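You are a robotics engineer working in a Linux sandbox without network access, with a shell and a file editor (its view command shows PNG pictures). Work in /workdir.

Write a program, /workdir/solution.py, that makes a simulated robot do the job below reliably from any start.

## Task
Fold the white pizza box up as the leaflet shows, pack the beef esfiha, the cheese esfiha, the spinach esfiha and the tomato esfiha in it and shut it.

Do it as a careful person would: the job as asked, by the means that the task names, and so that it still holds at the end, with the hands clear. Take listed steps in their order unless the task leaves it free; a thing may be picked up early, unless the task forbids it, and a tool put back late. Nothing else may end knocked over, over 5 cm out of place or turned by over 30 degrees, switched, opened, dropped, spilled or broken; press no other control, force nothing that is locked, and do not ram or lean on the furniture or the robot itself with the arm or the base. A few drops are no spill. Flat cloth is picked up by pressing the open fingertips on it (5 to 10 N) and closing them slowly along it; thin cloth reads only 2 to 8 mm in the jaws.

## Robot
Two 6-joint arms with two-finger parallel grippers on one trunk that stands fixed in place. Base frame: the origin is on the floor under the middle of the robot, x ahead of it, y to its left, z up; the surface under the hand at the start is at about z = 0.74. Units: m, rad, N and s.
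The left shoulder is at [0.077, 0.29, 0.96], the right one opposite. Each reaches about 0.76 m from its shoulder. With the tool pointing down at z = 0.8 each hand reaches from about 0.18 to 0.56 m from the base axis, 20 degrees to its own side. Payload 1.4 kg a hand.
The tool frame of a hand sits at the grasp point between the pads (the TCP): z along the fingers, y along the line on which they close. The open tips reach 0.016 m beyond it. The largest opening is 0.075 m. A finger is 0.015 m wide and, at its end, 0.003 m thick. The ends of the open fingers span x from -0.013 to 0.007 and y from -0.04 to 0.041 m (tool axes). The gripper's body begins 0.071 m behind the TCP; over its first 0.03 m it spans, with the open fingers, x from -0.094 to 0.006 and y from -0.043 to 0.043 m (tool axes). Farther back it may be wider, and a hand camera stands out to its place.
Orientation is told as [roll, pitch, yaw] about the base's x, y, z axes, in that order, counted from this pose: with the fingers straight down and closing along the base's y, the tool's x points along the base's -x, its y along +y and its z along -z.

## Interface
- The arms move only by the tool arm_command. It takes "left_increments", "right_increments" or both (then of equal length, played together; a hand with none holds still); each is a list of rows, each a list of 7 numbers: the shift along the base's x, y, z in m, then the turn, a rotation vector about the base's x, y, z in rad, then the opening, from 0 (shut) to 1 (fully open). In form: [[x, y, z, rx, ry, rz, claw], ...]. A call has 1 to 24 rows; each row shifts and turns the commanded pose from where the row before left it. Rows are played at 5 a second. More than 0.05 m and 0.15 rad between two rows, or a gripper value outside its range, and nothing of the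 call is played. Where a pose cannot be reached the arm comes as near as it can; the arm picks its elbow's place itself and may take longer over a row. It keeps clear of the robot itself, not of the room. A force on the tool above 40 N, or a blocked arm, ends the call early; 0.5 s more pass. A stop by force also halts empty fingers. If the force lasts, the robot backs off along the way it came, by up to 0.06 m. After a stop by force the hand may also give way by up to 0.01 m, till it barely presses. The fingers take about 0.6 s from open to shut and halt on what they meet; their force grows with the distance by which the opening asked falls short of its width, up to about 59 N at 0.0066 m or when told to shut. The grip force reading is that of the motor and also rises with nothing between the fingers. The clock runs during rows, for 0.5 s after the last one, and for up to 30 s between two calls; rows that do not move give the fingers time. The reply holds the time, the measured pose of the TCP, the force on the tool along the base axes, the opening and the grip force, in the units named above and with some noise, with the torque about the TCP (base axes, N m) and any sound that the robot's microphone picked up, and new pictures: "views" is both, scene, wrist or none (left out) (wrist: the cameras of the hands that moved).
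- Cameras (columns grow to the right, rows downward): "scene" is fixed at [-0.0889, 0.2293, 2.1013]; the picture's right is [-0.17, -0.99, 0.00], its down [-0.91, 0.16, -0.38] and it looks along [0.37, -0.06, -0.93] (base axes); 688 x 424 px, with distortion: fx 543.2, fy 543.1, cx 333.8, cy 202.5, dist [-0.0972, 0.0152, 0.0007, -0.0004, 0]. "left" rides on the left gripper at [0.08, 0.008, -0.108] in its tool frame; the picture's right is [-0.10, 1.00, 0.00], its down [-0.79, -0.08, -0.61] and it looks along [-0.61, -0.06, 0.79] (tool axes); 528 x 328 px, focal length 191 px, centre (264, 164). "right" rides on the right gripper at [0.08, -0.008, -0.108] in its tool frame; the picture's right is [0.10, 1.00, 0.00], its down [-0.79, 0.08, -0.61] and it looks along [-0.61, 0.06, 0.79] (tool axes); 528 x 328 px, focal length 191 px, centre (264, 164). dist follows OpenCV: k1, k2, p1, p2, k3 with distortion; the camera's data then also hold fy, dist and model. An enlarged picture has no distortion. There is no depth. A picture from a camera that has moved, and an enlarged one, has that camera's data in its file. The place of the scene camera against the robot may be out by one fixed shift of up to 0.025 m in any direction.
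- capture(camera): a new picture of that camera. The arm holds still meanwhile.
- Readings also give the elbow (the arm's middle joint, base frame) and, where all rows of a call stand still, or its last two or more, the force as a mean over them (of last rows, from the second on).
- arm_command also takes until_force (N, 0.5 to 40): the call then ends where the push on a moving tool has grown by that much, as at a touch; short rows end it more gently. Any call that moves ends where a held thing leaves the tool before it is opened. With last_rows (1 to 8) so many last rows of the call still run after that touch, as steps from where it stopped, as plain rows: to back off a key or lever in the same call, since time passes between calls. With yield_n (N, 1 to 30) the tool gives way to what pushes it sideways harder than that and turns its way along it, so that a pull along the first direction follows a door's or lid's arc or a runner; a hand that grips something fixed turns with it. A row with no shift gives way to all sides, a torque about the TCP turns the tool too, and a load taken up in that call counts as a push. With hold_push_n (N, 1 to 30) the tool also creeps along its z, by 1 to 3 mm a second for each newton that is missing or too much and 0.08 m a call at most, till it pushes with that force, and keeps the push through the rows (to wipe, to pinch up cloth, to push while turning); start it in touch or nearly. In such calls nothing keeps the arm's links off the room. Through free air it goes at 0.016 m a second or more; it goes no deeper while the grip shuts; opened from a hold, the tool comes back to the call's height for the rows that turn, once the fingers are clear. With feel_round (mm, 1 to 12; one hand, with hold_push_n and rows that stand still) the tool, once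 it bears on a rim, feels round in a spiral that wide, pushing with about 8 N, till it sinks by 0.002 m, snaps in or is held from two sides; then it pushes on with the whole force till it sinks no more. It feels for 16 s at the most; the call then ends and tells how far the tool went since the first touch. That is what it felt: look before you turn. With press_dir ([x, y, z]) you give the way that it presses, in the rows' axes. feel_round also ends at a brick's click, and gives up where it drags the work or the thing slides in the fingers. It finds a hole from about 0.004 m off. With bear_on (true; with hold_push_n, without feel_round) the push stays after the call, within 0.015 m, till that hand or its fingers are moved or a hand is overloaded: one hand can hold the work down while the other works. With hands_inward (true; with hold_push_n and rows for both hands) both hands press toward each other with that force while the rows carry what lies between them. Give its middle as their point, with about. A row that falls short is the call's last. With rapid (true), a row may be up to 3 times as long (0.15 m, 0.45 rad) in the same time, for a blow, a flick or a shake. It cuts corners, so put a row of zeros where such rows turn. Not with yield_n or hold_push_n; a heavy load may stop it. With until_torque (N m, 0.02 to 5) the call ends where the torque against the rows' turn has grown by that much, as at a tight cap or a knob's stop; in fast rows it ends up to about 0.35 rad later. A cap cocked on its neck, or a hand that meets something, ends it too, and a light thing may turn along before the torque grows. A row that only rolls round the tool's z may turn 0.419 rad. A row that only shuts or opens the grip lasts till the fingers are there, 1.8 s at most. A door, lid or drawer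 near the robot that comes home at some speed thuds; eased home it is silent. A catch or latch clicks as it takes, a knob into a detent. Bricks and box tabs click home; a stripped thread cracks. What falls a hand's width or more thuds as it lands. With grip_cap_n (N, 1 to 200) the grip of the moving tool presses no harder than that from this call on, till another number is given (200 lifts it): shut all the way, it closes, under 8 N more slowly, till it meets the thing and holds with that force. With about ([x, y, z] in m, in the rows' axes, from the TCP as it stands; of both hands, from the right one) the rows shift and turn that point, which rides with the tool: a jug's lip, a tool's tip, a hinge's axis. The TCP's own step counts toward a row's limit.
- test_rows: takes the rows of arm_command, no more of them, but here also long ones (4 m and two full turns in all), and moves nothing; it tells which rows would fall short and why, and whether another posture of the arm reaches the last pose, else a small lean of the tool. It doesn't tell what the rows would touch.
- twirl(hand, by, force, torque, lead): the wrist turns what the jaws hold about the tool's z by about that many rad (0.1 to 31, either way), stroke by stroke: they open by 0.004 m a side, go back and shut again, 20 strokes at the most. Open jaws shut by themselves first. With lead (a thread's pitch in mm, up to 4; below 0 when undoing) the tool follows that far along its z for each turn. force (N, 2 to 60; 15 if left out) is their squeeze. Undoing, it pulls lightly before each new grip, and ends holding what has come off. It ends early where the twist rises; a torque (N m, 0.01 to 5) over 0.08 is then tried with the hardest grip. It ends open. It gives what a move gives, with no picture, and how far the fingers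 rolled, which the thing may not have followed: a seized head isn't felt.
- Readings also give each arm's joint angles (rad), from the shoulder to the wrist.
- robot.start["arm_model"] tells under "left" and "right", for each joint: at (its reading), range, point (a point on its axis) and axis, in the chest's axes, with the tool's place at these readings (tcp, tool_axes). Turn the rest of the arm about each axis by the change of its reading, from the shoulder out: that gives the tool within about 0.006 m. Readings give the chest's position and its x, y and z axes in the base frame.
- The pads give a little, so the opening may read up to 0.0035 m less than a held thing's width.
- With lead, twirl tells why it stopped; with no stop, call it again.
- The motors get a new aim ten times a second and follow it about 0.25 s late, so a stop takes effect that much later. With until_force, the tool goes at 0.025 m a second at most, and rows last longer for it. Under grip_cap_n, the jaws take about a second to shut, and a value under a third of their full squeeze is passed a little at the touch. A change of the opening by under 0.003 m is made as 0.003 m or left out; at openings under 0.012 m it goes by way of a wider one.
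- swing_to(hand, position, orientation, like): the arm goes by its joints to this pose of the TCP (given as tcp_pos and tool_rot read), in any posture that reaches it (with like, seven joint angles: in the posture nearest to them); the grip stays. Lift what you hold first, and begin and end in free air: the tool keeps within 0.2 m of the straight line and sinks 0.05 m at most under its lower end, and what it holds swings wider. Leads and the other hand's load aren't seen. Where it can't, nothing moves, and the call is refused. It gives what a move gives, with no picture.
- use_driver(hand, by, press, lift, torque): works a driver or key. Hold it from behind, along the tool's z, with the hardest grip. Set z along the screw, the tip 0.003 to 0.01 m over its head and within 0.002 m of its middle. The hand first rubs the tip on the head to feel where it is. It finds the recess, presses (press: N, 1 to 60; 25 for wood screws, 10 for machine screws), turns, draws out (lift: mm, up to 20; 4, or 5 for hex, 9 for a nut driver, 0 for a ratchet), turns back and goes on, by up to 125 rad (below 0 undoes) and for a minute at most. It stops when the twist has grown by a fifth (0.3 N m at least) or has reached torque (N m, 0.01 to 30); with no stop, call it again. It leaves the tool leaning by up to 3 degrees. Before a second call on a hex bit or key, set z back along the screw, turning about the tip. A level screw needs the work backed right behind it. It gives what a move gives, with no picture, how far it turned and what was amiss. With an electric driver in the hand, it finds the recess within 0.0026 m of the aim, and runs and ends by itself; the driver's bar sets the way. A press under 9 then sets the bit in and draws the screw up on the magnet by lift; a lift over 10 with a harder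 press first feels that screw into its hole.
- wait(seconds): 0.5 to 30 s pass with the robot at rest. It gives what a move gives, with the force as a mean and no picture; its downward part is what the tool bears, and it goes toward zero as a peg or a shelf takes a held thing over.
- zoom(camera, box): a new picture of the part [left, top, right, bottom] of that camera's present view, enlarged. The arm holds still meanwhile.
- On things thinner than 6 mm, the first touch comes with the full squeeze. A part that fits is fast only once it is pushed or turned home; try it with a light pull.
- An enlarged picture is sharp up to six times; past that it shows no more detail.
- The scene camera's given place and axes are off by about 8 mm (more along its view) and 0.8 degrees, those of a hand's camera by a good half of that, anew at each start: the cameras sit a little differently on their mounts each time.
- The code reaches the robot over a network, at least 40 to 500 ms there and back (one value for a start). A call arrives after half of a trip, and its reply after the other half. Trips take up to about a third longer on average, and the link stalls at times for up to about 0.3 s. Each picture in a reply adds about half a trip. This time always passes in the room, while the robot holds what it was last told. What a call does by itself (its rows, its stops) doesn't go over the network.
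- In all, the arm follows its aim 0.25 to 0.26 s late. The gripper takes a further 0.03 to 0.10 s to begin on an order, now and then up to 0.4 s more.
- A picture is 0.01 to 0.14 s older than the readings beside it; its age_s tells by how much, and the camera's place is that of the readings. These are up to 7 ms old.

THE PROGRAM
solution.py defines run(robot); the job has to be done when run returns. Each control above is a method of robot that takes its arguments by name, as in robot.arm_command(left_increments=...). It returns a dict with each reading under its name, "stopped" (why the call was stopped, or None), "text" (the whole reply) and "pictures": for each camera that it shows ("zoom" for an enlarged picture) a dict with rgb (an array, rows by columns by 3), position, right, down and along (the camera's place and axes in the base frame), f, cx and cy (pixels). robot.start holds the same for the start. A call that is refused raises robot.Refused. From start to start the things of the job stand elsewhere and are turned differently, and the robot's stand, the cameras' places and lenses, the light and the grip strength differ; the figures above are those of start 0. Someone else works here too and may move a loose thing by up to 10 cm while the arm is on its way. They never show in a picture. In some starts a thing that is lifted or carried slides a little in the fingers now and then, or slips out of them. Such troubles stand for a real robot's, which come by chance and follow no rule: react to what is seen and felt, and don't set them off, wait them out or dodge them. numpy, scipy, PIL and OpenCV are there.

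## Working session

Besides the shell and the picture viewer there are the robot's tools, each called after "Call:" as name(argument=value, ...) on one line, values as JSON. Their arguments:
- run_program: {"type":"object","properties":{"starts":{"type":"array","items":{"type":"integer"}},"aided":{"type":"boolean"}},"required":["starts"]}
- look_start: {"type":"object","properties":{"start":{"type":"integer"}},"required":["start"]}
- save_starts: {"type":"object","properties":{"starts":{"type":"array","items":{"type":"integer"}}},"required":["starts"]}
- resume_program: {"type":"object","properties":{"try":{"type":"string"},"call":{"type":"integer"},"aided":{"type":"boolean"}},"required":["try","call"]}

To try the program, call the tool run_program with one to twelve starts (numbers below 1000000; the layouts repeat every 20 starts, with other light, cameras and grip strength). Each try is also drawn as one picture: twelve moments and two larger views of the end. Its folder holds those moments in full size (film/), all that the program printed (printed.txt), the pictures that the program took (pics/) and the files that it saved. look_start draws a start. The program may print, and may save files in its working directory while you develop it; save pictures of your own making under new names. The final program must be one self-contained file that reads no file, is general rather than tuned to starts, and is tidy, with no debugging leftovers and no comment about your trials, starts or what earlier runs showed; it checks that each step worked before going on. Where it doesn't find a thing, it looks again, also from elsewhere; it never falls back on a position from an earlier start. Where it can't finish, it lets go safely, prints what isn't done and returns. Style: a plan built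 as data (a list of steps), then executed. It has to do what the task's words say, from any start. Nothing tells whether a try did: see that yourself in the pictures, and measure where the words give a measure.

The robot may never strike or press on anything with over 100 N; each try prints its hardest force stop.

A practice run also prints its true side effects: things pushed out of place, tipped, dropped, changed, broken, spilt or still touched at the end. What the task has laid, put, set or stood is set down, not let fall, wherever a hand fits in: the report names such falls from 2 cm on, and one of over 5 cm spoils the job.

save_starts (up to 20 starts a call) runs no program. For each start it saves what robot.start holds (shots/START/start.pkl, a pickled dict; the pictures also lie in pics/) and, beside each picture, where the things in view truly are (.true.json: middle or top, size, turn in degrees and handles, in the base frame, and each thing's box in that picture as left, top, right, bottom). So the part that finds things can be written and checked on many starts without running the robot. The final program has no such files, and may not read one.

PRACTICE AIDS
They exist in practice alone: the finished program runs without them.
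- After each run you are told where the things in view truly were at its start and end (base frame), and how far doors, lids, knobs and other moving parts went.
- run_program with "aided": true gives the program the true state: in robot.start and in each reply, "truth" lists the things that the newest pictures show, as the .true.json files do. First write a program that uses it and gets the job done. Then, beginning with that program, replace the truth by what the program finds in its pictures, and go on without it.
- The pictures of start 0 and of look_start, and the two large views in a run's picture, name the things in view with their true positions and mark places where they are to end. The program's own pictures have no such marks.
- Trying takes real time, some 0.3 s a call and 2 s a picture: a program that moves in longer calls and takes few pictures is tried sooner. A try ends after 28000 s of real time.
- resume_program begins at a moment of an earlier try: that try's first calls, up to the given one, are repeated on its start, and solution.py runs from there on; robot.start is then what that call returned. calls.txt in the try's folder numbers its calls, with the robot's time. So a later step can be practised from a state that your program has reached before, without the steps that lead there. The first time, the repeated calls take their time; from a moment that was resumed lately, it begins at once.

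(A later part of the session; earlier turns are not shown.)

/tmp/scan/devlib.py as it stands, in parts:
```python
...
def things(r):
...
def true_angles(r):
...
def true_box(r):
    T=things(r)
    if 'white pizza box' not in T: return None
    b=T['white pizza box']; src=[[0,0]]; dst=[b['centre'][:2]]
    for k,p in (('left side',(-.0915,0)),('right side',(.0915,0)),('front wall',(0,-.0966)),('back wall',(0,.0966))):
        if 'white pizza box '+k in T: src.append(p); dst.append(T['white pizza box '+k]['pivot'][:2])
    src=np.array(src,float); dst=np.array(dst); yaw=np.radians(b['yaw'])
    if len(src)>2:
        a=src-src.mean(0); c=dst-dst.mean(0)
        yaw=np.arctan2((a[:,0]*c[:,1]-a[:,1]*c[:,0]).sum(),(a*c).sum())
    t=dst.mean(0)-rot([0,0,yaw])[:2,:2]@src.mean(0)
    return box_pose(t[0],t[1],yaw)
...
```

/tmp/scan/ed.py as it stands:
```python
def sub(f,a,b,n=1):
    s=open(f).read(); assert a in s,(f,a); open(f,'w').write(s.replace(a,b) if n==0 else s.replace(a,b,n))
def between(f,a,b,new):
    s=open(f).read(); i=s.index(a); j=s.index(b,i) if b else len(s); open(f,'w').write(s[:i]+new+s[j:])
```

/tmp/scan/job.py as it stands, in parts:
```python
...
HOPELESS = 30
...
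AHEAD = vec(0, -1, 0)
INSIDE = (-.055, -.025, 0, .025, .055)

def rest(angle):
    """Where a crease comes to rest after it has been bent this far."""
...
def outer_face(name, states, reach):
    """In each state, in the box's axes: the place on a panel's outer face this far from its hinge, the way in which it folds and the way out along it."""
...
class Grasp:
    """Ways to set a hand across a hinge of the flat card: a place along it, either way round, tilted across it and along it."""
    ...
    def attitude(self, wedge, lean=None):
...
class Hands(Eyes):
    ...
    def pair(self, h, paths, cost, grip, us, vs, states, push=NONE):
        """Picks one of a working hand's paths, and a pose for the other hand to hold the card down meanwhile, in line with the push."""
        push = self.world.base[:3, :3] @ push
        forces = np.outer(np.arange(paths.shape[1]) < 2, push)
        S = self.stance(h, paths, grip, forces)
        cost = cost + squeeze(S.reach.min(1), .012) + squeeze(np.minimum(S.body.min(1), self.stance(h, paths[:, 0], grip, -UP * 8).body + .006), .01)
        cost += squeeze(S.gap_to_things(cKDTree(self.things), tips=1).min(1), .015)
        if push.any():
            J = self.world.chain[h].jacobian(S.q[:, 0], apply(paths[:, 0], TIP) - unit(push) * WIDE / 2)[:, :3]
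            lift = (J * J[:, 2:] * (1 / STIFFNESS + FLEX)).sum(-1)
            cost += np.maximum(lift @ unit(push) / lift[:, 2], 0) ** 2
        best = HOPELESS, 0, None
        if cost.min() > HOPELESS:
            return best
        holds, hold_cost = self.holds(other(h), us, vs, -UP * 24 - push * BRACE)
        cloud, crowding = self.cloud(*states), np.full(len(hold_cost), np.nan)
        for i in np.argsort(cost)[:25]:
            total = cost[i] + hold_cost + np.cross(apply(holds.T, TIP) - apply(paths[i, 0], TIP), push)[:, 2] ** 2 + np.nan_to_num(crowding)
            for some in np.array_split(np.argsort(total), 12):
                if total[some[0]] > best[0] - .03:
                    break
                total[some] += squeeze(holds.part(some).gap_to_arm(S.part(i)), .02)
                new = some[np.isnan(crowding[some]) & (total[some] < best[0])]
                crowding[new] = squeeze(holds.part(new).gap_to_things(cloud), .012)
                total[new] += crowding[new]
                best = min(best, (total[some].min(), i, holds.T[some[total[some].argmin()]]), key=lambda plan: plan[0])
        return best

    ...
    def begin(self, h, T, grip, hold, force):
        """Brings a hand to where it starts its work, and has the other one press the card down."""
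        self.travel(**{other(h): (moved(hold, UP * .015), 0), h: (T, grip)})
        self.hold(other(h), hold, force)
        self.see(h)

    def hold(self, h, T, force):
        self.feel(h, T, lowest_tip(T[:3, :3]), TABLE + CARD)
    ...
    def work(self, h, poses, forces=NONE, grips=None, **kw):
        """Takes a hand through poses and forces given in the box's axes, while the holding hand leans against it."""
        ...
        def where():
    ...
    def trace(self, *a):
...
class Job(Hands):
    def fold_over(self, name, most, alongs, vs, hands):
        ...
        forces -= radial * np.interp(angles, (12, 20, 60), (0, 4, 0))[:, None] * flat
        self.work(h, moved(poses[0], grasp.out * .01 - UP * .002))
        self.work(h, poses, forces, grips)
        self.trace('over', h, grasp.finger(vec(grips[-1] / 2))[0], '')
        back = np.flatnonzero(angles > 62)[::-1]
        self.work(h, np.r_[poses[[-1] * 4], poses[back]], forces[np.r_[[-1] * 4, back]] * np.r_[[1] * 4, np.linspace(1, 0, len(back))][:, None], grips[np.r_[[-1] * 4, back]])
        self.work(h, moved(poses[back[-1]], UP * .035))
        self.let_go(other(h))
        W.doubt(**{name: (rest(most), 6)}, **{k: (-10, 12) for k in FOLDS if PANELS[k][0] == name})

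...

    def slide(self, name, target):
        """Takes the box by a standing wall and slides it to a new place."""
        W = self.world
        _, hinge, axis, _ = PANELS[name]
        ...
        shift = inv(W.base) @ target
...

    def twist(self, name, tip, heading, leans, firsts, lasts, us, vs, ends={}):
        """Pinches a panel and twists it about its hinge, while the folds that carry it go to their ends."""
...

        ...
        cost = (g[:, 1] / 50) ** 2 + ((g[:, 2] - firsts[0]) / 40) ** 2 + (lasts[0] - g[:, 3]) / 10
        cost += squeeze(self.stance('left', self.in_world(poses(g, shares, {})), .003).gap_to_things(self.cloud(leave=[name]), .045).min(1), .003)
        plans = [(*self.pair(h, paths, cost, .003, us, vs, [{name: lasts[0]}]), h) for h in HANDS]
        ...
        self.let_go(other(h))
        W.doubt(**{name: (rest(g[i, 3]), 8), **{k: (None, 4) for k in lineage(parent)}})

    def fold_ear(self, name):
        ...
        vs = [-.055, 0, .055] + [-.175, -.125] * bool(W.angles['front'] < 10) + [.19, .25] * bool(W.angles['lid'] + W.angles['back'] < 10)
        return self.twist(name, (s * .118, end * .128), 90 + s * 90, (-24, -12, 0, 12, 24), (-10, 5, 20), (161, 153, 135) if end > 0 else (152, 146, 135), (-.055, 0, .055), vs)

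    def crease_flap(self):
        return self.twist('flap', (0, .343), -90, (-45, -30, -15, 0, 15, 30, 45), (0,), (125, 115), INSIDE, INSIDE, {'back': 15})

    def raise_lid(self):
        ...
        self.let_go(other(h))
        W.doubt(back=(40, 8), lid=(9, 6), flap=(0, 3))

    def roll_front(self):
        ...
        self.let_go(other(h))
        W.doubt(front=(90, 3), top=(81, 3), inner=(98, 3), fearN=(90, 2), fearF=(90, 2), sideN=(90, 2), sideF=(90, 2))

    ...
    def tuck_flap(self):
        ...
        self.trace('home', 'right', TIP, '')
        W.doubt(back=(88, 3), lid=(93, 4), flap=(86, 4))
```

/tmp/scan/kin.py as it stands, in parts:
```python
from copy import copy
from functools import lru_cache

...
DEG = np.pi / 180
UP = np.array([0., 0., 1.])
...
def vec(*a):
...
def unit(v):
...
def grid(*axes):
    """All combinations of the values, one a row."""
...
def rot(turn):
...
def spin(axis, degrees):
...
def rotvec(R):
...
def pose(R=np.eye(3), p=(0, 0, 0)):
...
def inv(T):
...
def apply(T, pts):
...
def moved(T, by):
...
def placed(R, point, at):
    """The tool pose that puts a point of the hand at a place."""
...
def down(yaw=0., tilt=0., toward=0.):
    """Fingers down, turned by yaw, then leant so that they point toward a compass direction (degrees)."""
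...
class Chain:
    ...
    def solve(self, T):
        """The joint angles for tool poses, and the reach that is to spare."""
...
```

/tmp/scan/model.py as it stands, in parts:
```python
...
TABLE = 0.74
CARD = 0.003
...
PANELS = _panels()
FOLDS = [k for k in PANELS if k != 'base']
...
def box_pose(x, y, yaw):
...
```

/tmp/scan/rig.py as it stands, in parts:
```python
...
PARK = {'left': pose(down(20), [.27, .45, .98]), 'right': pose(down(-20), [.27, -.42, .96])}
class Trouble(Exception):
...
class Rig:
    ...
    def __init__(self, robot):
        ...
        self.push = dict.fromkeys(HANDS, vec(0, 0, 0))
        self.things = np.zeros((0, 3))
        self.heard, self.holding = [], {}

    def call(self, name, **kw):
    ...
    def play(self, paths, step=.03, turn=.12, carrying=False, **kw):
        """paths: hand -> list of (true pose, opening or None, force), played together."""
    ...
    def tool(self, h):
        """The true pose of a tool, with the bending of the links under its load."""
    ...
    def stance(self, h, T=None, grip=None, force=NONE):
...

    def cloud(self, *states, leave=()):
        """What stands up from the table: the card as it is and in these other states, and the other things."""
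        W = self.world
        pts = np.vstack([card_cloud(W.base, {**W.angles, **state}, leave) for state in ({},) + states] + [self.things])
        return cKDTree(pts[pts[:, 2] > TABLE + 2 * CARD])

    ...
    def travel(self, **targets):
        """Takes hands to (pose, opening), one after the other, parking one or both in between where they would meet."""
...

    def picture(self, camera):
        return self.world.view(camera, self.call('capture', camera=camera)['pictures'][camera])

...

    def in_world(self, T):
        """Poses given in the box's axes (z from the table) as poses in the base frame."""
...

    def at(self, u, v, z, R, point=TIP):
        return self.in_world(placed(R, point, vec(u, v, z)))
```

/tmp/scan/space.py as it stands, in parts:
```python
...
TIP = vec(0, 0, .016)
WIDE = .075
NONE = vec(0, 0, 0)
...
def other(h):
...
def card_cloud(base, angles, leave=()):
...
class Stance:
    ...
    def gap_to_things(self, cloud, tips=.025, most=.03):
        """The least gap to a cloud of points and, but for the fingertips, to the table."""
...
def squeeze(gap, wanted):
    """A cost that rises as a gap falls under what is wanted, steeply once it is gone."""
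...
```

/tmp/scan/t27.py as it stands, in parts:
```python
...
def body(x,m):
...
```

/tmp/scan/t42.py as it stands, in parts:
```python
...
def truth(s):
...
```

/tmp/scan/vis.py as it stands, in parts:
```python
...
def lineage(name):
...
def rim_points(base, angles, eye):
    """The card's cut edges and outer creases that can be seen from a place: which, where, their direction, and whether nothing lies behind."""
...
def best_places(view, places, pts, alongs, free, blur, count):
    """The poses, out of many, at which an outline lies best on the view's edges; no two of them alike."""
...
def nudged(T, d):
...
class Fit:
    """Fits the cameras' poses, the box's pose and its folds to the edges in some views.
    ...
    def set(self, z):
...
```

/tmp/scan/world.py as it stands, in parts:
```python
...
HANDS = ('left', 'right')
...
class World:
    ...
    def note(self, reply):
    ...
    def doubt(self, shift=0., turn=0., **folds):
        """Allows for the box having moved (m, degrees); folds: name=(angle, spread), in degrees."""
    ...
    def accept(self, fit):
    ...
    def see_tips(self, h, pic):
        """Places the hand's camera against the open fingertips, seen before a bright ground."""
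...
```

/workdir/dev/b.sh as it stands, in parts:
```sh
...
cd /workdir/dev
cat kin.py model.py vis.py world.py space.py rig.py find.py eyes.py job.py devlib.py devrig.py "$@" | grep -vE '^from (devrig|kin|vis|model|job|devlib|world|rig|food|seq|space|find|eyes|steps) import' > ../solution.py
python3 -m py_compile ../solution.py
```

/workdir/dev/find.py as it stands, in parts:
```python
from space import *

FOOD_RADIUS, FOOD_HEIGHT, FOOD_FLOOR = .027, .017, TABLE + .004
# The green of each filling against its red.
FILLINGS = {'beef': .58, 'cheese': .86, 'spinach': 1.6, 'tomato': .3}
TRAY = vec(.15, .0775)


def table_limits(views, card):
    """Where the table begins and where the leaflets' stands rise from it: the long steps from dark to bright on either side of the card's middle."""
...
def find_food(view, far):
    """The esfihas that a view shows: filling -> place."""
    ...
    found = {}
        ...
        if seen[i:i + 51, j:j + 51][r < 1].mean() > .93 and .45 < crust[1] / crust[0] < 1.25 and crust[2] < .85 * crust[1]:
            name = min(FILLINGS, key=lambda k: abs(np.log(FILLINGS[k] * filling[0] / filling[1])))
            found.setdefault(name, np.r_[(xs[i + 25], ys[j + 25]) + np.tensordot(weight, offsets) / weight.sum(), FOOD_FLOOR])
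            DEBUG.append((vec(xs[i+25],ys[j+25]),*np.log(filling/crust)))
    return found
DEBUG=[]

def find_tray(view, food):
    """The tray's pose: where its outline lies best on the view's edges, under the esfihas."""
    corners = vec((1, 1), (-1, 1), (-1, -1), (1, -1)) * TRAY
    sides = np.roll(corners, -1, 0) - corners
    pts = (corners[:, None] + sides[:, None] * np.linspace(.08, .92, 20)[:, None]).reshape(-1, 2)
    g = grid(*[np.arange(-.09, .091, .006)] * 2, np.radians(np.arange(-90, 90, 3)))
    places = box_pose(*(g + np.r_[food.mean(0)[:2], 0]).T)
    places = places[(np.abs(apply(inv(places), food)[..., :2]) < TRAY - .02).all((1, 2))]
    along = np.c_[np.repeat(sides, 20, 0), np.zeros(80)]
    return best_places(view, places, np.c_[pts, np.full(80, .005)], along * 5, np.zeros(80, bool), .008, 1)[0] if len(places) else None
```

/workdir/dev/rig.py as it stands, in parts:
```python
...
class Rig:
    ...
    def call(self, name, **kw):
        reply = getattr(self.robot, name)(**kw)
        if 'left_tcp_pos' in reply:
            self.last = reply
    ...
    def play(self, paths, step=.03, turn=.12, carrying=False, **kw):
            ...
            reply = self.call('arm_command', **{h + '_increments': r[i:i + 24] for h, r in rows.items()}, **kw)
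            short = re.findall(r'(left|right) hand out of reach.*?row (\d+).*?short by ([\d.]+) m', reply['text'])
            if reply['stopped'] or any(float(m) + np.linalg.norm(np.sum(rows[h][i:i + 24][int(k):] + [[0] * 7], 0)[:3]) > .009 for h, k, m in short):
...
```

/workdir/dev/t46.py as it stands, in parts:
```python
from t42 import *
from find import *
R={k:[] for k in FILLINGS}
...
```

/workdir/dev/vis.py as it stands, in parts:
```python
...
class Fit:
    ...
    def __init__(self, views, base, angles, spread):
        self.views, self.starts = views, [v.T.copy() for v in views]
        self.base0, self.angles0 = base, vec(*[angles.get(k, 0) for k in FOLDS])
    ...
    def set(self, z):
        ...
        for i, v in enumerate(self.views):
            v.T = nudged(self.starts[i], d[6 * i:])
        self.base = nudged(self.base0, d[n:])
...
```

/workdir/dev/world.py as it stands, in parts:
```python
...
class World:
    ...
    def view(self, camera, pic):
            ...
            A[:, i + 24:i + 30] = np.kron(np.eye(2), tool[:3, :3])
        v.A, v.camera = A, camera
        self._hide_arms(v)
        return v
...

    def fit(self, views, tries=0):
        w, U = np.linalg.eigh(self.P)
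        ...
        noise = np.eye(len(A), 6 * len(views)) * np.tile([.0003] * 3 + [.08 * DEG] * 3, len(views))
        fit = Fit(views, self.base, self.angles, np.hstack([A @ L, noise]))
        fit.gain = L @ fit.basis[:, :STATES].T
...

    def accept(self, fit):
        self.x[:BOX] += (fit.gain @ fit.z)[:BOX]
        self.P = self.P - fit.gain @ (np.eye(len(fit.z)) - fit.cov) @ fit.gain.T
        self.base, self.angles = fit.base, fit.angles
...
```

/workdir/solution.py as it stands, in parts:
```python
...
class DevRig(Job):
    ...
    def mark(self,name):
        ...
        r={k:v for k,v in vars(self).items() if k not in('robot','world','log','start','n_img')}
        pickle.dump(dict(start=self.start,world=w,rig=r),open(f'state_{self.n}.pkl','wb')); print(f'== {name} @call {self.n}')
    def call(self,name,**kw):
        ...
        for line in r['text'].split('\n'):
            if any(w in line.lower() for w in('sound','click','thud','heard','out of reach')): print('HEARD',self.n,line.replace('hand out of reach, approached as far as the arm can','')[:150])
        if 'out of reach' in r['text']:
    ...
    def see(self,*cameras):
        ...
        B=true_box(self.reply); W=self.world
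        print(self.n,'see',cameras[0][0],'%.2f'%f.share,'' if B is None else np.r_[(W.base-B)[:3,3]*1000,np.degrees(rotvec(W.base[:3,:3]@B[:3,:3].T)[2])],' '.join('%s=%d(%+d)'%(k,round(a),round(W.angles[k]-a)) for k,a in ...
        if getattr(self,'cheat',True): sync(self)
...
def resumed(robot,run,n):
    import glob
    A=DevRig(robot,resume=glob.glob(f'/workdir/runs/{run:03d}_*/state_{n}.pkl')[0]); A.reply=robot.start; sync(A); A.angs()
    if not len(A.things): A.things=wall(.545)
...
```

```bash
cd /workdir/dev; python3 - <<'EOF'
from ed import *
sub('find.py',"""# The green of each filling against its red.
FILLINGS = {'beef': .58, 'cheese': .86, 'spinach': 1.6, 'tomato': .3}""","""# Which way each filling differs from the crust, in red and in green.
FILLINGS = {'beef': unit((-.6, -.8)), 'cheese': unit((.6, .8)), 'spinach': unit((-1, -.2)), 'tomato': unit((0, -1))}""")
sub('find.py',"min(FILLINGS, key=lambda k: abs(np.log(FILLINGS[k] * filling[0] / filling[1])))","max(FILLINGS, key=lambda k: FILLINGS[k] @ np.log(filling / crust)[:2])")
between('find.py',"            DEBUG.append","def find_tray","    return found\n\n\n")
sub('vis.py',"self.views, self.starts = views, [v.T.copy() for v in views]","self.views = views")
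sub('vis.py',"v.T = nudged(self.starts[i], d[6 * i:])","v.T = nudged(v.prior, d[6 * i:])")
sub('world.py',"        v.A, v.camera = A, camera\n","        v.A, v.camera, v.prior = A, camera, v.T\n")
sub('world.py',"    def fit(self, views, tries=0):","    def fit(self, views, tries=0, base=None, angles=None):")
sub('world.py',"fit = Fit(views, self.base, self.angles, np","fit = Fit(views, self.base if base is None else base, angles or self.angles, np")
sub('world.py',"    def accept(self, fit):\n","    def accept(self, fit):\n        fit.set(fit.z)\n")
between('rig.py','    def picture(self, camera):','    def in_world(self','''    def picture(self, h):
        """A view from a hand at rest. An idle hand's aim is drawn toward its reading, so that the two don't drift apart."""
        self.call('wait', seconds=.5)
        for hand in HANDS:
            read, aim = self.world.read[hand], self.aim[hand]
            off = np.r_[(read - aim)[:3, 3], rotvec(read[:3, :3] @ aim[:3, :3].T)]
            if not self.push[hand].any():
                self.aim[hand] = nudged(aim, off * np.clip(np.linalg.norm(off * (1, 1, 1, .2, .2, .2)) / .008, .2, 1))
        return self.world.view(h, self.call('capture', camera=h)['pictures'][h])

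''')
between('rig.py','\n    def at(self',None,'')
between('job.py','    def slide(self','    def twist(self','''    def slide(self, target):
        """Takes the box by a standing wall and slides it to a new place."""
        W, grasps, cost = self.world, [], []
        g = grid((0, 1), (-.04, 0, .04), (-40, -20, 0, 20, 40))
        for name in self.standing():
            R = Grasp(name, *g.T[[1, 0]], 0 * g[:, 0], g[:, 2]).attitude(np.zeros((len(g), 1)))[:, 0]
            middle, inward, _ = outer_face(name, [W.angles], .023)
            grasps += list(placed(R, TIP, middle + inward * (.005 if name == 'front' else .0015) + g[:, 1:2] * PANELS[name][2]))
            cost += list((g[:, 2] / 60) ** 2 + (g[:, 1] / .1) ** 2)
        grasps, cloud = np.array(grasps), self.cloud(leave=('front', 'top', 'inner', 'sideN', 'sideF'))
        paths, best = self.in_world(self.way_to(target) @ grasps[:, None]), (np.inf,)
        for h in HANDS:
            S = self.stance(h, np.concatenate([paths, moved(paths[:, [0, -1]], UP * .05)], 1), .04)
            total = cost + squeeze(S.reach.min(1), .02) + squeeze(S.body.min(1), .02) + squeeze(S.gap_to_things(cKDTree(self.things)).min(1), .015)
            total += squeeze(self.stance(h, paths[:, 0], .04).gap_to_things(cloud), .008)
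            best = min(best, (total.min(), total.argmin(), h))
        cost, i, h = best
        yield cost
        self.trace('plan', None, None, (round(cost, 2), h, self.standing()[i // len(g)], g[i % len(g)]))
        self.travel(**{other(h): (PARK[other(h)], None), h: (moved(paths[i, 0], UP * .045), .04)})
        self.see(h)
        self.work(h, grasps[[i] * 2])
        self.work(h, grasps[[i] * 6], grips=0, grip_cap_n=25)
        self.trace('pinched', h, TIP, self.last[h + '_opening'] * 1000)
        held = inv(self.tool(h)) @ W.base
        self.play({h: [(moved(T, UP * .003), None, NONE) for T in paths[i]] + [(paths[i, -1], None, NONE)]}, step=.012, turn=.06)
        now = self.tool(h) @ held
        W.base = box_pose(*now[:2, 3], np.arctan2(now[1, 0], now[0, 0]))
        self.play({h: [(paths[i, -1], .04, NONE)] * 3 + [(moved(paths[i, -1], UP * .05), None, NONE)]}, grip_cap_n=200)

    def standing(self):
        return [name for name in ('sideN', 'sideF', 'front') if self.world.angles[name] > 65]

    def way_to(self, target):
        """Five poses from the box's place to another, in its own axes."""
        shift, shares = inv(self.world.base) @ target, np.linspace(0, 1, 5)
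        return pose(rot(np.outer(shares, rotvec(shift[:3, :3]))), np.outer(shares, shift[:3, 3]))

    def pack(self, name):
        """Lifts an esfiha off the tray with a light grip and sets it down in a free corner of the box."""
        W, h = self.world, 'right'
        packed = [k for k in self.food if self.packed(k)]
        spots = apply(self.in_world(np.eye(4)), SPOTS)
        spot = spots[np.argmax([min([np.linalg.norm(at - self.food[k]) for k in packed] + [.07]) for at in spots])]

        def ways(at, opening):
            yaws = self.heading(h, at) + np.arange(-100, 101, 10)
            R = down(yaws, np.arange(0, 41, 8)[:, None], yaws)
            T = placed(R, TIP - UP * .005, at + UP * .009)
            S = self.stance(h, np.array([T, moved(T, UP * .065)]), opening)
            cost = squeeze(S.own.min(0), .015) + squeeze(S.gap_to_things(self.cloud(leave=[name])).min(0), .008) + ((yaws - yaws.mean()) / 200) ** 2
            return T[np.arange(6), cost.argmin(1)], cost.min(1) + np.arange(6) ** 2 / 100
        puts, put_cost = ways(spot, .064)
        yield put_cost.min()
        self.look_for_food(name)
        picks, pick_cost = ways(self.food[name], WIDE)
        i = (pick_cost + put_cost).argmin()
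        self.trace('plan', None, None, (i * 8, round(pick_cost[i], 2), round(put_cost[i], 2)))
        was = self.food[name]
        self.travel(right=(moved(picks[i], UP * .055), WIDE))
        shift = self.food_in(self.picture(h)).get(name, was + 1) - was
        self.trace('shift', None, None, shift * 1000)
        if np.linalg.norm(shift) > .02:
            raise Trouble(f'the {name} esfiha is not where it was')
        pick, put = moved(picks[i], shift), moved(puts[i], -UP * .001)
        self.play({h: [(moved(pick, UP * z), None, NONE) for z in (.03, .01, 0, 0)]})
        self.play({h: [(pick, 0, NONE)] * 10}, grip_cap_n=4)
        self.trace('gripped', h, TIP, (self.last[h + '_opening'] * 1000, self.last[h + '_finger_force']))
        for leg in ([moved(pick, UP * .004)], [moved(pick, UP * .065)], self.arc(moved(pick, UP * .065), moved(put, UP * .065)), [moved(put, UP * z) for z in (.03, .012, .004, 0, 0)]):
            if not .04 < self.last[h + '_opening'] < .062:
                raise Trouble(f'the {name} esfiha is not in the fingers')
            self.carrying = put
            self.play({h: [(T, None, NONE) for T in leg]}, step=.02, turn=.1, carrying=True)
            self.trace('carry', h, TIP, (self.last[h + '_opening'] * 1000, self.last[h + '_finger_force']))
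        self.play({h: [(put, .064, NONE)] * 4})
        self.carrying, self.food[name] = None, spot
        self.play({h: [(moved(put, UP * .07), None, NONE)]}, grip_cap_n=200)

    def arc(self, start, end):
        """Poses from one to another that differ by a turn about the vertical."""
        shares = np.linspace(0, 1, 7)
        return pose(rot(np.outer(shares, rotvec(end[:3, :3] @ start[:3, :3].T))) @ start[:3, :3], start[:3, 3] + np.outer(shares, (end - start)[:3, 3]))

    def packed(self, name):
        return np.abs(apply(inv(self.world.base), self.food[name])[:2]).max() < .056

''')
sub('job.py',"INSIDE = (","SPOTS = np.c_[grid((.042, -.042), (.044, -.04)), [CARD] * 4]\nINSIDE = (")
sub('job.py',"""        self.hold(other(h), hold, force)
        self.see(h)""","""        self.see(h)
        self.hold(other(h), hold, force)
        self.see(h)""")
sub('rig.py',"""    def cloud(self, *states, leave=()):
        \"\"\"What stands up from the table: the card as it is and in these other states, and the other things.\"\"\"
        W = self.world
        pts = np.vstack([card_cloud(W.base, {**W.angles, **state}, leave) for state in ({},) + states] + [self.things])
""","""    def others(self, leave=()):
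        \"\"\"Points on the leaflets' stands, the tray's rim and the esfihas.\"\"\"
        pts = [grid([self.far + .02], np.arange(-.3, .7, .012), np.arange(TABLE + .008, 1.02, .012))]
        pts += [apply(self.tray, TRAY_RIM)] if self.tray is not None else []
        return np.vstack(pts + [at + FOOD_POINTS for name, at in self.food.items() if name not in leave])

    def cloud(self, *states, leave=()):
        \"\"\"What stands up from the table: the card as it is and in these other states, and the other things.\"\"\"
        W = self.world
        pts = np.vstack([card_cloud(W.base, {**W.angles, **state}, leave) for state in ({},) + states] + [self.others(leave)])
""")
sub('rig.py',"        self.things = np.zeros((0, 3))\n        self.heard, self.holding = [], {}\n","        self.near, self.far, self.tray, self.food = 0, 1, None, {}\n        self.heard, self.holding, self.carrying = [], {}, None\n")
sub('rig.py','from space import *','from find import *')
sub('job.py','cKDTree(self.things)','cKDTree(self.others())',0)
sub('find.py',"TRAY = vec(.15, .0775)\n","""FOOD_POINTS = np.vstack([spin(UP, np.arange(0, 360, 15)) @ vec(r, 0, FOOD_HEIGHT) for r in (.009, .018, FOOD_RADIUS)])
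TRAY = vec(.15, .0775)
TRAY_CORNERS = vec((1, 1, 1), (-1, 1, 1), (-1, -1, 1), (1, -1, 1)) * (*TRAY, .006)
TRAY_SIDES = np.roll(TRAY_CORNERS, -1, 0) - TRAY_CORNERS
TRAY_RIM = (TRAY_CORNERS[:, None] + TRAY_SIDES[:, None] * np.linspace(.01, .99, 30)[:, None]).reshape(-1, 3)
""")
between('find.py',"    corners = vec((1, 1)","    g = grid(*[np.arange(-.09","")
between('find.py',"    along = np.c_[np.repeat",None,"    return best_places(view, places, TRAY_RIM, np.repeat(TRAY_SIDES, 30, 0), np.zeros(120, bool), .008, 1)[0] if len(places) else None\n")
EOF
sed -i 's/space.py rig.py find.py/space.py find.py rig.py/' b.sh
cat > eyes.py <<'EOF'
from rig import *


class Eyes(Rig):
    """Finds things with the hands' cameras."""

    def look_from(self, h, at, distance, yaw):
        """A view with the fingers pointing at a place from this far, as nearly from above as the arm can."""
        heading, g = self.heading(h, at), grid((-25, 0, 25), (0, 8, 16, 24, 32, 40), (-40, 0, 40), (1, .8, 1.25))
        T = placed(down(yaw + g[:, 0], g[:, 1], heading + g[:, 2]), np.outer(distance * g[:, 3], UP), at)
        S = self.stance(h, T, WIDE)
        cost = ((g - (0, 0, 0, 1)) ** 2 / vec(60, 30, 90, .4) ** 2).sum(1) + squeeze(S.own, .02) + squeeze(S.gap_to_things(self.cloud(), tips=-1, most=.02), .02)
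        self.travel(**{other(h): (PARK[other(h)], None), h: (T[cost.argmin()], WIDE)})
        return self.picture(h)

    def locate(self, view, places, guesses=()):
        """Fits the box where it is believed to be, failing that at other places, then with other guesses at its folds."""
        W = self.world
        best = W.fit([view], 2)
        if best.share < .72:
            _, pts, along, free = rim_points(W.base, W.angles, view.prior[:3, 3])
            view.T, before = view.prior, W.P.copy()
            starts = best_places(view, places, apply(inv(W.base), pts), along @ W.base[:3, :3], free, .016, 5)
            W.doubt(.015, 4)
            elsewhere = max((W.fit([view], 1, T) for T in starts), key=lambda fit: fit.score)
            if elsewhere.score > best.score + 6:
                best = elsewhere
            else:
                W.P = before
        for guess in guesses:
            fit = W.fit([view], 0, best.base, {**best.angles, **guess})
            if fit.score > best.score + 2:
                best = fit
        self.trace('locate', None, None, (round(best.share, 2), round(best.score)))
        if best.share > .5 and best.score > 10:
            W.accept(best)
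            return True
        return False

    def nearby(self):
        """Poses to which someone may have moved the box."""
        shifts = grid(*[np.arange(-.12, .121, .012)] * 2, np.arange(-32, 33, 4))
        return self.world.base @ pose(spin(UP, shifts[:, 2]), shifts * (1, 1, 0))

    def find_blank(self):
        W = self.world
        places = box_pose(*grid(np.arange(.15, .7, .015), np.arange(-.15, .45, .015), np.radians(np.arange(-48, 49, 4))).T)
        W.doubt(.05, 10)
        found = any(self.locate(W.view(h, self.last['pictures'][h]), places) for h in HANDS)
        for y, tilt in ((.3, 0), (.15, 25), (.35, 25)):
            if not found:
                self.travel(right=(PARK['right'], WIDE), left=(pose(down(0, tilt), (.3, y, 1.02)), WIDE))
                found = self.locate(self.picture('left'), places)
        if not found:
            raise Trouble('no pizza box is to be seen')
        self.far = card_cloud(W.base, W.angles)[:, 0].max() + .02

    def learn_arm(self, h):
        """Looks at the flat blank in several postures, and at the fingertips, to learn where the hand truly is."""
        W, side = self.world, np.sign(self.world.chain[h].points[0][1])
        for v, distance, roll in ((.07, .15, 0), (0, .09, 65), (.04, .04, 20), (0, .1, -60), (.09, .1, -20)):
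            at = apply(W.base, vec(0, v * side, 0))
            self.locate(self.look_from(h, at, distance, self.heading(h, at) + roll * side), self.nearby())
            if distance < .05:
                self.trace('tips', None, None, W.see_tips(h, self.call('zoom', camera=h, box=[170, 110, 358, 227])['pictures']['zoom']))

    def find_table(self):
        """Finds the table's near edge and the foot of the leaflets' stands."""
        W, views = self.world, []
        for v, yaw in ((.12, -80), (.05, 80), (.25, -70), (.15, 0)):
            views.append(self.look_from('left', apply(W.base, vec(0, v, 0)), .2, yaw))
            self.locate(views[-1], self.nearby())
            limits = table_limits(views, card_cloud(W.base, W.angles))
            if limits and len(views) > 1:
                self.near, self.far = limits
                return self.trace('table', None, None, limits)
        raise Trouble('the free part of the table is not to be made out')

    def food_in(self, view):
        found = find_food(view, self.far)
        self.food.update(found)
        return found

    def look_for_food(self, *names):
        """Looks at these esfihas where they were last seen, and then all over the table and into the box."""
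        W, missing = self.world, set(names)
        middle = (max(self.near, .2) + self.far) / 2
        last = [self.food[name] for name in names if name in self.food]
        looks = [('right', np.mean(last, 0), .2 if len(names) > 1 else .13, 80)] if last else []
        looks += [('right', vec(middle, y, TABLE), .22, yaw) for y, yaw in ((-.2, 80), (-.08, 80), (-.28, 60), (-.15, 0))] + [('left', W.base[:3, 3], .2, 0)]
        for h, at, distance, yaw in looks:
            view = self.look_from(h, at, distance, yaw)
            missing -= set(self.food_in(view))
            if not missing:
                return view
        raise Trouble('no ' + ' or '.join(sorted(missing)) + ' esfiha is to be seen')

    def find_tray(self):
        for _ in range(2):
            view = self.look_for_food(*FILLINGS)
        self.tray = find_tray(view, np.array(list(self.food.values())))
        self.trace('food', None, None, None)

    def survey(self, guesses=()):
        """Sees from above where the box stands and how it is folded."""
        W = self.world
        W.doubt(.004, 1.2)
        for h, distance, yaw in (('left', .2, 0), ('left', .17, -60), ('right', .17, 60), ('left', .24, 50)):
            view = self.look_from(h, card_cloud(W.base, W.angles).mean(0) * (1, 1, 0) + UP * TABLE, distance, yaw)
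            if self.locate(view, self.nearby(), guesses):
                return self.food_in(view)
        raise Trouble('the box is not to be seen')

    def see(self, h):
        """Checks from close by that the box is where it was, and sets the hand right against it."""
        W = self.world
        W.doubt(.001, .2)
        fit = W.fit([self.picture(h)], 1)
        self.trace('see', None, None, (round(fit.share, 2), round(fit.score)))
        if fit.share < .4:
            raise Trouble('the box is not where it was')
        W.accept(fit)
EOF
cat /tmp/scan/near.txt | tail -n +13
```

```text
fearN  y (0.08, 0.16, 0.24) yaw -15 0 15
 0.28     -    -  2.6 |    -    -  4.3 |    -    -  3.5
 0.31     -  1.2  0.3 |    -  8.0  1.0 |    -  4.8  0.7
 0.34  19.4  0.8  0.3 | 16.2  0.5  0.6 | 13.9  0.5  0.6
 0.37   1.9  0.5  0.2 |  1.5  0.4  0.6 |  1.0  0.4  0.8
 0.40   0.6  0.5  0.2 |  0.5  0.6  0.6 |  0.5  0.5  0.9
fearF  y (0.08, 0.16, 0.24) yaw -15 0 15
 0.28   1.8  0.8  0.4 |  1.9  0.8  2.0 |  5.1  2.2  1.9
 0.31   1.5  0.5  0.5 |  1.7  1.1  2.4 |  2.3  2.2  1.8
 0.34   1.0  0.5  1.0 |  1.6  1.9  2.6 |  2.2  1.5  2.1
 0.37   0.8  1.5 24.1 |  2.1  2.8    - |  1.9  2.5    -
 0.40   1.5 13.5    - |  2.6    -    - |  2.0    -    -
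bearN  y (0.08, 0.16, 0.24) yaw -15 0 15
 0.28   3.3    -    - |  3.3    -    - |  3.4    -    -
 0.31   0.4  1.7    - |  0.4  1.6    - |  0.4  1.4    -
 0.34   0.4  0.5  8.2 |  0.4  0.5  8.2 |  0.4  0.5  9.6
 0.37   0.4  0.4  0.9 |  0.4  0.4  1.0 |  0.4  0.4  1.0
 0.40   0.7  0.7  0.5 |  0.7  0.7  0.5 |  0.7  0.7  0.5
bearF  y (0.08, 0.16, 0.24) yaw -15 0 15
 0.28   1.3  1.2  1.6 |  1.4  1.2  1.6 |  1.9  1.4  1.7
 0.31   1.5  1.2  1.3 |  1.5  1.2  1.3 |  1.8  1.4  1.3
```

```bash
cd /workdir/dev; cat > steps.py <<'EOF'
from job import *

# words: what the step is called. action, part: the method that does it. ends: where it leaves the folds, in degrees.
# slack: how far short of that they may stay. home: where the box best stands for it (x, y, yaw).
Step = namedtuple('Step', 'words action part ends slack home')
WALLS, LID = (.37, .13, -3), (.365, .1, 0)
# Stages follow each other; the steps of one stage may go in any order.
PLAN = [
    [Step(f'raise the {words} side wall', 'raise_side', (name,), {name: 86}, 13, WALLS) for words, name in (('far', 'sideF'), ('near', 'sideN'))],
    [Step(f'fold in the {words} ear', 'fold_ear', (name,), {name: 90}, 8, WALLS)
     for words, name in (('far front', 'fearF'), ('far back', 'bearF'), ('near front', 'fearN'), ('near back', 'bearN'))],
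    [Step('roll the front wall over the ears', 'roll_front', (), dict(front=90, top=81, inner=98), 15, WALLS)],
    [Step(f'fold in the {words} wing', 'crease_wing', (name,), {name: 89}, 11, LID) for words, name in (('far', 'wingF'), ('near', 'wingN'))],
    [Step('raise the back wall and the lid', 'raise_lid', (), dict(back=40, lid=9), 15, LID)],
    [Step('fold in the flap', 'crease_flap', (), dict(flap=68), 12, LID)],
    *([Step(f'pack the {name} esfiha', 'pack', (name,), {}, 0, LID)] for name in FILLINGS),
    [Step('shut the lid', 'shut', (), dict(back=88, lid=93, flap=86), 8, LID)],
]
EASY, MOST_TRIES = 1.7, 4


class Worker(Job):
    """Takes the steps of the plan: makes room for each, does it, and looks whether it is done."""

    def done(self, step, tries):
        if step.action == 'pack':
            return self.packed(*step.part)
        return all(self.world.angles[name] > angle - step.slack - 3 * max(tries - 1, 0) for name, angle in step.ends.items())

    def cost(self, step, base):
        """How hard a step is with the box at this place."""
        here, self.world.base = self.world.base, base
        cost = next(getattr(self, step.action)(*step.part))
        self.world.base = here
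        return cost

    def room(self, places):
        """How much room the card has at these places: to the stands, the robot, the table's edge and the tray."""
        card = card_cloud(np.eye(4), self.world.angles)[::17]
        pts = apply(places, card)
        x, high = pts[..., 0], card[:, 2] > .025
        room = [self.far - .008 - x.max(-1), x[..., high].min(-1, initial=1) - .18, np.minimum(x.mean(-1), places[..., 0, 3]) - self.near - .05]
        if self.tray is not None:
            room.append((np.abs(apply(inv(self.tray), pts[..., ~high, :])[..., :2]) - TRAY).max(-1).min(-1) - .015)
        return np.min(room, 0)

    def make_room(self, step, cost):
        """Slides the box to a place where a step is easier, if there is one."""
        W = self.world
        g = grid(np.arange(.29, .54, .01), np.arange(.02, .3, .015), np.arange(-21, 22, 7))
        places = box_pose(g[:, 0], g[:, 1], g[:, 2] * DEG)
        g = (g - step.home) / (.03, .06, 12)
        odds = np.where(self.room(places) > 0, (g ** 2).sum(1), np.inf)
        best, least = (cost - .4, None), min(self.room(W.base), 0) - .003
        for _ in range(14):
            i = odds.argmin()
            if best[0] < EASY - .4 or odds[i] == np.inf:
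                break
            odds += 3 * np.exp(-((g - g[i]) ** 2).sum(1) * 2)
            odds[i] = np.inf
            if self.room(W.base @ self.way_to(places[i])).min() > least:
                cost = self.cost(step, places[i])
                self.trace('place', None, None, (np.round(g[i] * (30, 60, 12) + vec(1000, 1000, 1) * step.home), round(cost, 1)))
                if cost < best[0]:
                    best = min(best, (cost + max(next(self.slide(places[i])) - 1.5, 0), places[i]), key=lambda place: place[0])
        if best[1] is not None:
            self.do(self.slide(best[1]))
            self.survey()

    def do(self, action):
        if next(action) > HOPELESS / 2:
            raise Trouble('the hands cannot get at it')
        next(action, None)

    def back_off(self):
        """Lets go of what the hands hold, setting it down first, and draws them back along their fingers."""
        for h in sorted(HANDS, key=lambda h: h in self.holding):
            self.holding.pop(h, None)
            T, grip = self.tool(h), min(max(self.grip[h], self.last[h + '_opening'] + .012, .025), WIDE)
            with suppress(Trouble):
                self.play({h: [(T, None, NONE)] * 2 + [(T, grip, NONE)] * 4})
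            with suppress(Trouble):
                self.play({h: [(moved(T @ pose(p=-UP * .035), UP * .015), None, NONE)]}, grip_cap_n=200)

    def attempt(self, step, cost):
        W = self.world
        before = dict(W.angles)
        try:
            if cost > EASY and self.standing():
                self.make_room(step, cost)
            self.do(getattr(self, step.action)(*step.part))
            W.doubt(**{name: (angle, 7) for name, angle in step.ends.items()})
        except Trouble as trouble:
            print(f'While trying to {step.words}: {trouble}.')
            self.back_off()
            W.doubt(.01, 3, **{name: (None, 10) for name in step.ends})
        self.survey([{k: before[k] + (a - before[k]) * share for k, a in step.ends.items()} for share in (0, .25, .5, .75, 1, 1.25) if step.ends])

    def prepare(self):
        self.find_blank()
        self.learn_arm('left')
        self.find_table()
        self.learn_arm('right')
        self.find_tray()

    def take(self, stage):
        tries = {step.words: 0 for step in stage}
        while todo := [step for step in stage if not self.done(step, tries[step.words])]:
            costs = []
            while len(costs) < len(todo) and min(costs, default=np.inf) > EASY:
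                costs.append(self.cost(todo[len(costs)], self.world.base))
            step = todo[np.argmin(costs)]
            tries[step.words] += 1
            if tries[step.words] > MOST_TRIES:
                raise Trouble(f'{MOST_TRIES} tries to {step.words} have failed')
            self.attempt(step, min(costs))
EOF
python3 - <<'EOF'
from ed import *
sub('kin.py','from copy import copy\n','from collections import namedtuple\nfrom contextlib import suppress\nfrom copy import copy\n')
sub('job.py',"W.doubt(**{name: (rest(most), 6)}, **{k: (-10, 12) for k in FOLDS if PANELS[k][0] == name})","W.doubt(**{k: (-10, 12) for k in FOLDS if PANELS[k][0] == name})")
sub('job.py',"W.doubt(**{name: (rest(g[i, 3]), 8), **{k: (None, 4) for k in lineage(parent)}})","W.doubt(**{k: (None, 5) for k in lineage(parent)})")
sub('job.py',"        W.doubt(back=(40, 8), lid=(9, 6), flap=(0, 3))\n","        W.doubt(flap=(None, 3))\n")
sub('job.py',"W.doubt(front=(90, 3), top=(81, 3), inner=(98, 3), fearN","W.doubt(fearN")
sub('job.py',"        W.doubt(back=(88, 3), lid=(93, 4), flap=(86, 4))\n","")
sub('job.py',"self.cloud(leave=[name]), .045)","self.cloud(leave=[name] + [parent] * (parent != 'lid')), .045)")
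sub('job.py',"(161, 153, 135) if end > 0 else (152, 146, 135)","(164, 158, 150, 135)")
sub('job.py',"(0,), (125, 115), INSIDE","(0,), (132, 125, 115), INSIDE")
EOF
sed -i 's/eyes.py job.py devlib/eyes.py job.py steps.py devlib/' b.sh
cat > devrig.py <<'EOF'
from devlib import *
from steps import *
import pickle, os, time
np.set_printoptions(linewidth=200, suppress=True, precision=1, legacy='1.25')
class DevRig(Worker):
    mute=('prise','felt','in','rise','roll','down','carry','tuck','home','twisted','over','see','locate','tips','place')
    cheat=False
    def __init__(self, robot, resume=None):
        self.log=[]; self.n=0; self.known={}; self.out=open('trace.txt','w')
        if resume:
            d=pickle.load(open(resume,'rb'))
            class Fake: start=d['start']
            Job.__init__(self,Fake); self.robot=robot; self.start=d['start']
            for k,v in d['world'].items(): setattr(self.world,k,v)
            for k,v in d['rig'].items():
                if k not in('mute','things'): setattr(self,k,v)
            if 'left_tcp_pos' in robot.start: self.last=robot.start; self.world.note(robot.start)
        else:
            Job.__init__(self,robot); self.start=robot.start
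        self.reply=robot.start; self.t0=time.time()
    def p(self,*a,quiet=False):
        print(*a,file=self.out,flush=True)
        if not quiet: print(*a)
    def mark(self,name):
        w={k:v for k,v in vars(self.world).items() if k not in('chain',)}
        r={k:v for k,v in vars(self).items() if k not in('robot','world','log','start','out','reply','last','t0')}
        pickle.dump(dict(start=self.start,world=w,rig=r),open(f'state_{self.n}.pkl','wb')); self.p(f'== {name} @{self.n} {time.time()-self.t0:.0f}s')
    def call(self,name,**kw):
        W=self.world
        before=dict(x=W.x.copy(),P=W.P.astype('f4'),base=W.base.copy(),angles=dict(W.angles),seen_at=dict(W.seen_at)) if name in('capture','zoom') else None
        r=Job.call(self,name,**kw); self.n+=1
        self.log.append((self.n,name,{k:v for k,v in kw.items() if 'incr' not in k},{k:v for k,v in r.items() if k!='pictures'},before,r.get('pictures'),{h:a.copy() for h,a in self.aim.items()}))
        self.reply=r
        if r.get('stopped'): self.p('STOP',self.n,r['stopped'][:90])
        for line in r['text'].split('\n'):
            if any(w in line.lower() for w in('sound','click','thud','heard','out of reach')): self.p('HEARD',self.n,line.replace('hand out of reach, approached as far as the arm can','')[:100],quiet='reach' in line)
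        for k,x in things(r).items():
            if 'esfiha' in k or k=='white pizza box':
                c=vec(*x['centre']); d=c-self.known.get(k,c); self.known[k]=c
                if np.linalg.norm(d)>.012: self.p('MOVED',self.n,k[:11],np.round(d*1000),quiet=self.carrying is not None)
        return r
    def tip(self,h,point=TIP):
        return apply(inv(self.world.base)@self.tool(h),point)*1000+[0,0,1.5]
    def angs(self):
        old=getattr(self,'_angs',{}); new=true_angles(self.reply); ch={k:a for k,a in new.items() if abs(a-old.get(k,0))>1}
        self._angs={**old,**ch}; return ' '.join('%s=%d'%(k,round(a)) for k,a in ch.items())
    def off(self):
        B=true_box(self.reply); W=self.world
        return '' if B is None else np.r_[(W.base-B)[:2,3]*1000,np.degrees(rotvec(W.base[:3,:3]@B[:3,:3].T)[2])]
    def trace(self,tag,h,point,extra):
        q=tag in self.mute
        if tag=='food': extra=' '.join('%s%s'%(k[0],np.round((p-self.known.get(k+' esfiha',p))[:2]*1000)) for k,p in self.food.items())
        if tag=='table': extra='%.3f %.3f'%extra
        if h is None: self.p(self.n,tag,extra,self.off() if tag in('see','locate') else '',quiet=q); return
        self.p(self.n,tag,h[0],self.tip(h,point),'F',np.round(self.world.base[:3,:3].T@self.last[h+'_force']),extra,self.angs(),self.off(),quiet=q)
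    def survey(self,*a):
        r=Worker.survey(self,*a); W=self.world
        old=getattr(self,'_told',{}); T=true_angles(self.reply) or W.angles
        self.p(self.n,'box',np.round(np.r_[W.base[:2,3]*1000,np.degrees(rotvec(W.base[:3,:3])[2])]),self.off(),' '.join('%s=%d(%+d)'%(k,round(a),round(W.angles[k]-a)) for k,a in T.items() if abs(a-old.get(k,0))>2 or abs(W.angles[k]-a)>6)); self._told={**old,**T}
        if self.cheat: sync(self)
        return r
    def attempt(self,step,cost):
        self.mark(f'{step.words} {cost:.1f}'); Worker.attempt(self,step,cost)
    def go_on(self,first=None,last=99):
        try:
            if first is None: self.prepare()
            for stage in PLAN[first or 0:last]: self.take(stage)
            self.mark('end')
        except Trouble as e: self.p('GAVE UP',e)
        finally: self.save()
    def save(self):
        pickle.dump(self.log,open('log.pkl','wb'))
def sync(A):
    B=true_box(A.reply)
    if B is not None: A.world.base=B
    A.world.angles.update(true_angles(A.reply))
def resumed(robot,run,n):
    import glob
    A=DevRig(robot,resume=glob.glob(f'/workdir/runs/{run:03d}_*/state_{n}.pkl')[0]); A.angs(); return A
EOF
cat > e21.py <<'EOF'
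def run(robot):
    DevRig(robot).go_on()
EOF
cat > dry.py <<'EOF'
from devrig import *
class Fake:
    def __init__(s,n): s.start=pickle.load(open(f'/workdir/shots/{n}/start.pkl','rb'))
class Dry(DevRig):
    """No robot: the arms do just what they are told."""
    def call(s,name,**kw):
        s.n+=1
        for h in HANDS: s.world.q[h]=s.world.chain[h].solve(s.aim[h])[0]; s.world.read[h]=s.aim[h].copy()
        s.reply={}; s.last={**s.last,'right_opening':.054}; return {'stopped':None,'text':'','pictures':{'zoom':None}}
    def feel(s,*a): pass
    def prise(s,*a): pass
    def see(s,*a): pass
    def picture(s,h): pass
    def locate(s,*a): return True
    def food_in(s,v): return s.food
    def mark(s,name): s.p('==',name,'%.0fs'%(time.time()-s.t0))
    def save(s): pass
EOF
cat > t47.py <<'EOF'
from dry import *
from t42 import truth
import sys
E=[.205,.155,.155,.305,.155,.255,.305,.205,.255,.255,.355,.305,.305,.155,.255,.255,.305,.155,.205,.255]
def setup(s):
    A=Dry(Fake(s)); T=things(truth(s)); A.world.base=true_box(truth(s)); A.near,A.far=E[s],E[s]+.39
    A.food={k:vec(*T[k+' esfiha']['centre'][:2],FOOD_FLOOR) for k in FILLINGS if k+' esfiha' in T}
    if 'esfiha tray' in T: t=T['esfiha tray']; A.tray=box_pose(*t['centre'][:2],(t['yaw']+90)*DEG)
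    A.world.see_tips=lambda *a: True
    return A
if __name__=='__main__':
  for s in map(int,sys.argv[1:]):
    print('#########',s); A=setup(s); A.mute+=('pinched','gripped','shift','scoop')
    try: A.learn_arm('left'); A.learn_arm('right')
    except Trouble as e: print('calib',e)
    A.go_on(0)
EOF
python3 t47.py 17 2>&1 | cut -c1-150 | tail -60
```

```text
######### 17
== raise the near side wall 1.3 19s
22 plan ('left', [1.33, 1.5], array([25.,  1., 10., 15.]), array([  9.6, -26.7])) 
33 box [381. 153.  14.]  sideN=86(+0) fearN=-10(+0) bearN=-10(+0)
== raise the far side wall 7.4 32s
33 plan (0.0, 'left', 'sideN', array([1., 0., 0.])) 
41 box [350. 155.   7.]  
41 plan ('left', [0.73, 30.0], array([-50.,   1.,   5., -15.]), array([-8.6, 34.8])) 
52 box [350. 155.   7.]  sideF=86(+0) fearF=-10(+0) bearF=-10(+0)
== fold in the far back ear 0.1 50s
52 plan ('left', [0.15, 30.0], array([  1.,   0., -10., 164.]), array([   0. , -124.9])) 
64 box [350. 155.   7.]  bearF=90(+0)
== fold in the near back ear 0.6 66s
64 plan ('left', [0.61, 30.0], array([  1.,   0.,  20., 164.]), array([   0.1, -125. ])) 
76 box [350. 155.   7.]  bearN=90(+0)
== fold in the near front ear 1.8 78s
76 plan (0.0, 'left', 'sideN', array([1., 0., 0.])) 
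84 box [370. 170.  -7.]  
84 plan ('left', [0.5, 30.0], array([  0., -12.,   5., 164.]), array([  59.6, -172.4])) 
96 box [370. 170.  -7.]  fearN=90(+0)
== fold in the far front ear 1.4 94s
96 plan ('left', [1.38, 30.0], array([  0., -12.,  20., 164.]), array([ -54.1, -180.8])) 
110 box [370. 170.  -7.]  fearF=90(+0)
== roll the front wall over the ears 0.2 100s
110 plan (0.18053656195465081, array([ 0.,  1.,  5., 15.,  0.]), array([-0.5, 39.2])) 
150 box [370. 170.  -7.]  front=90(+0) top=81(+0) inner=98(+0) sideN=90(+0) sideF=90(+0)
== fold in the near wing 3.8 103s
150 plan (0.0, 'left', 'sideN', array([1., 0., 0.])) 
158 box [360.  95.  -0.]  
158 plan ('left', [0.94], array([30.,  0.,  5., 15.]), array([ -4.2, 219. ])) 
171 box [360.  95.  -0.]  wingN=89(+0)
== fold in the far wing 1.4 110s
171 plan ('left', [1.44], array([ 10.,   1.,   5., -15.]), array([ 15.8, 188.6])) 
184 box [360.  95.  -0.]  wingF=89(+0)
== raise the back wall and the lid 0.8 115s
184 plan (0.7991146744592269, array([-40.,   0.,  10., -15.]), array([ 20.1, -23.5])) 
202 box [360.  95.  -0.]  back=40(+0) lid=9(+0)
== fold in the flap 0.2 122s
202 plan ('left', [0.16, 30.0], array([  1.,  15.,   0., 132.]), array([  0. , -24.9])) 
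214 box [360.  95.  -0.]  flap=68(+0)
== pack the beef esfiha 0.1 124s
216 plan (24, 0.17, 0.13) 
228 box [360.  95.  -0.]  
== pack the cheese esfiha 0.2 126s
230 plan (0, 0.0, 0.2) 
242 box [360.  95.  -0.]  
== pack the spinach esfiha 0.2 127s
244 plan (0, 0.0, 0.23) 
256 box [360.  95.  -0.]  
== pack the tomato esfiha 0.0 129s
258 plan (0, 0.23, 0.0) 
269 box [360.  95.  -0.]  
== shut the lid 0.4 130s
294 box [360.  95.  -0.]  back=88(+0) lid=93(+0) flap=86(+0)
== end 132s
```

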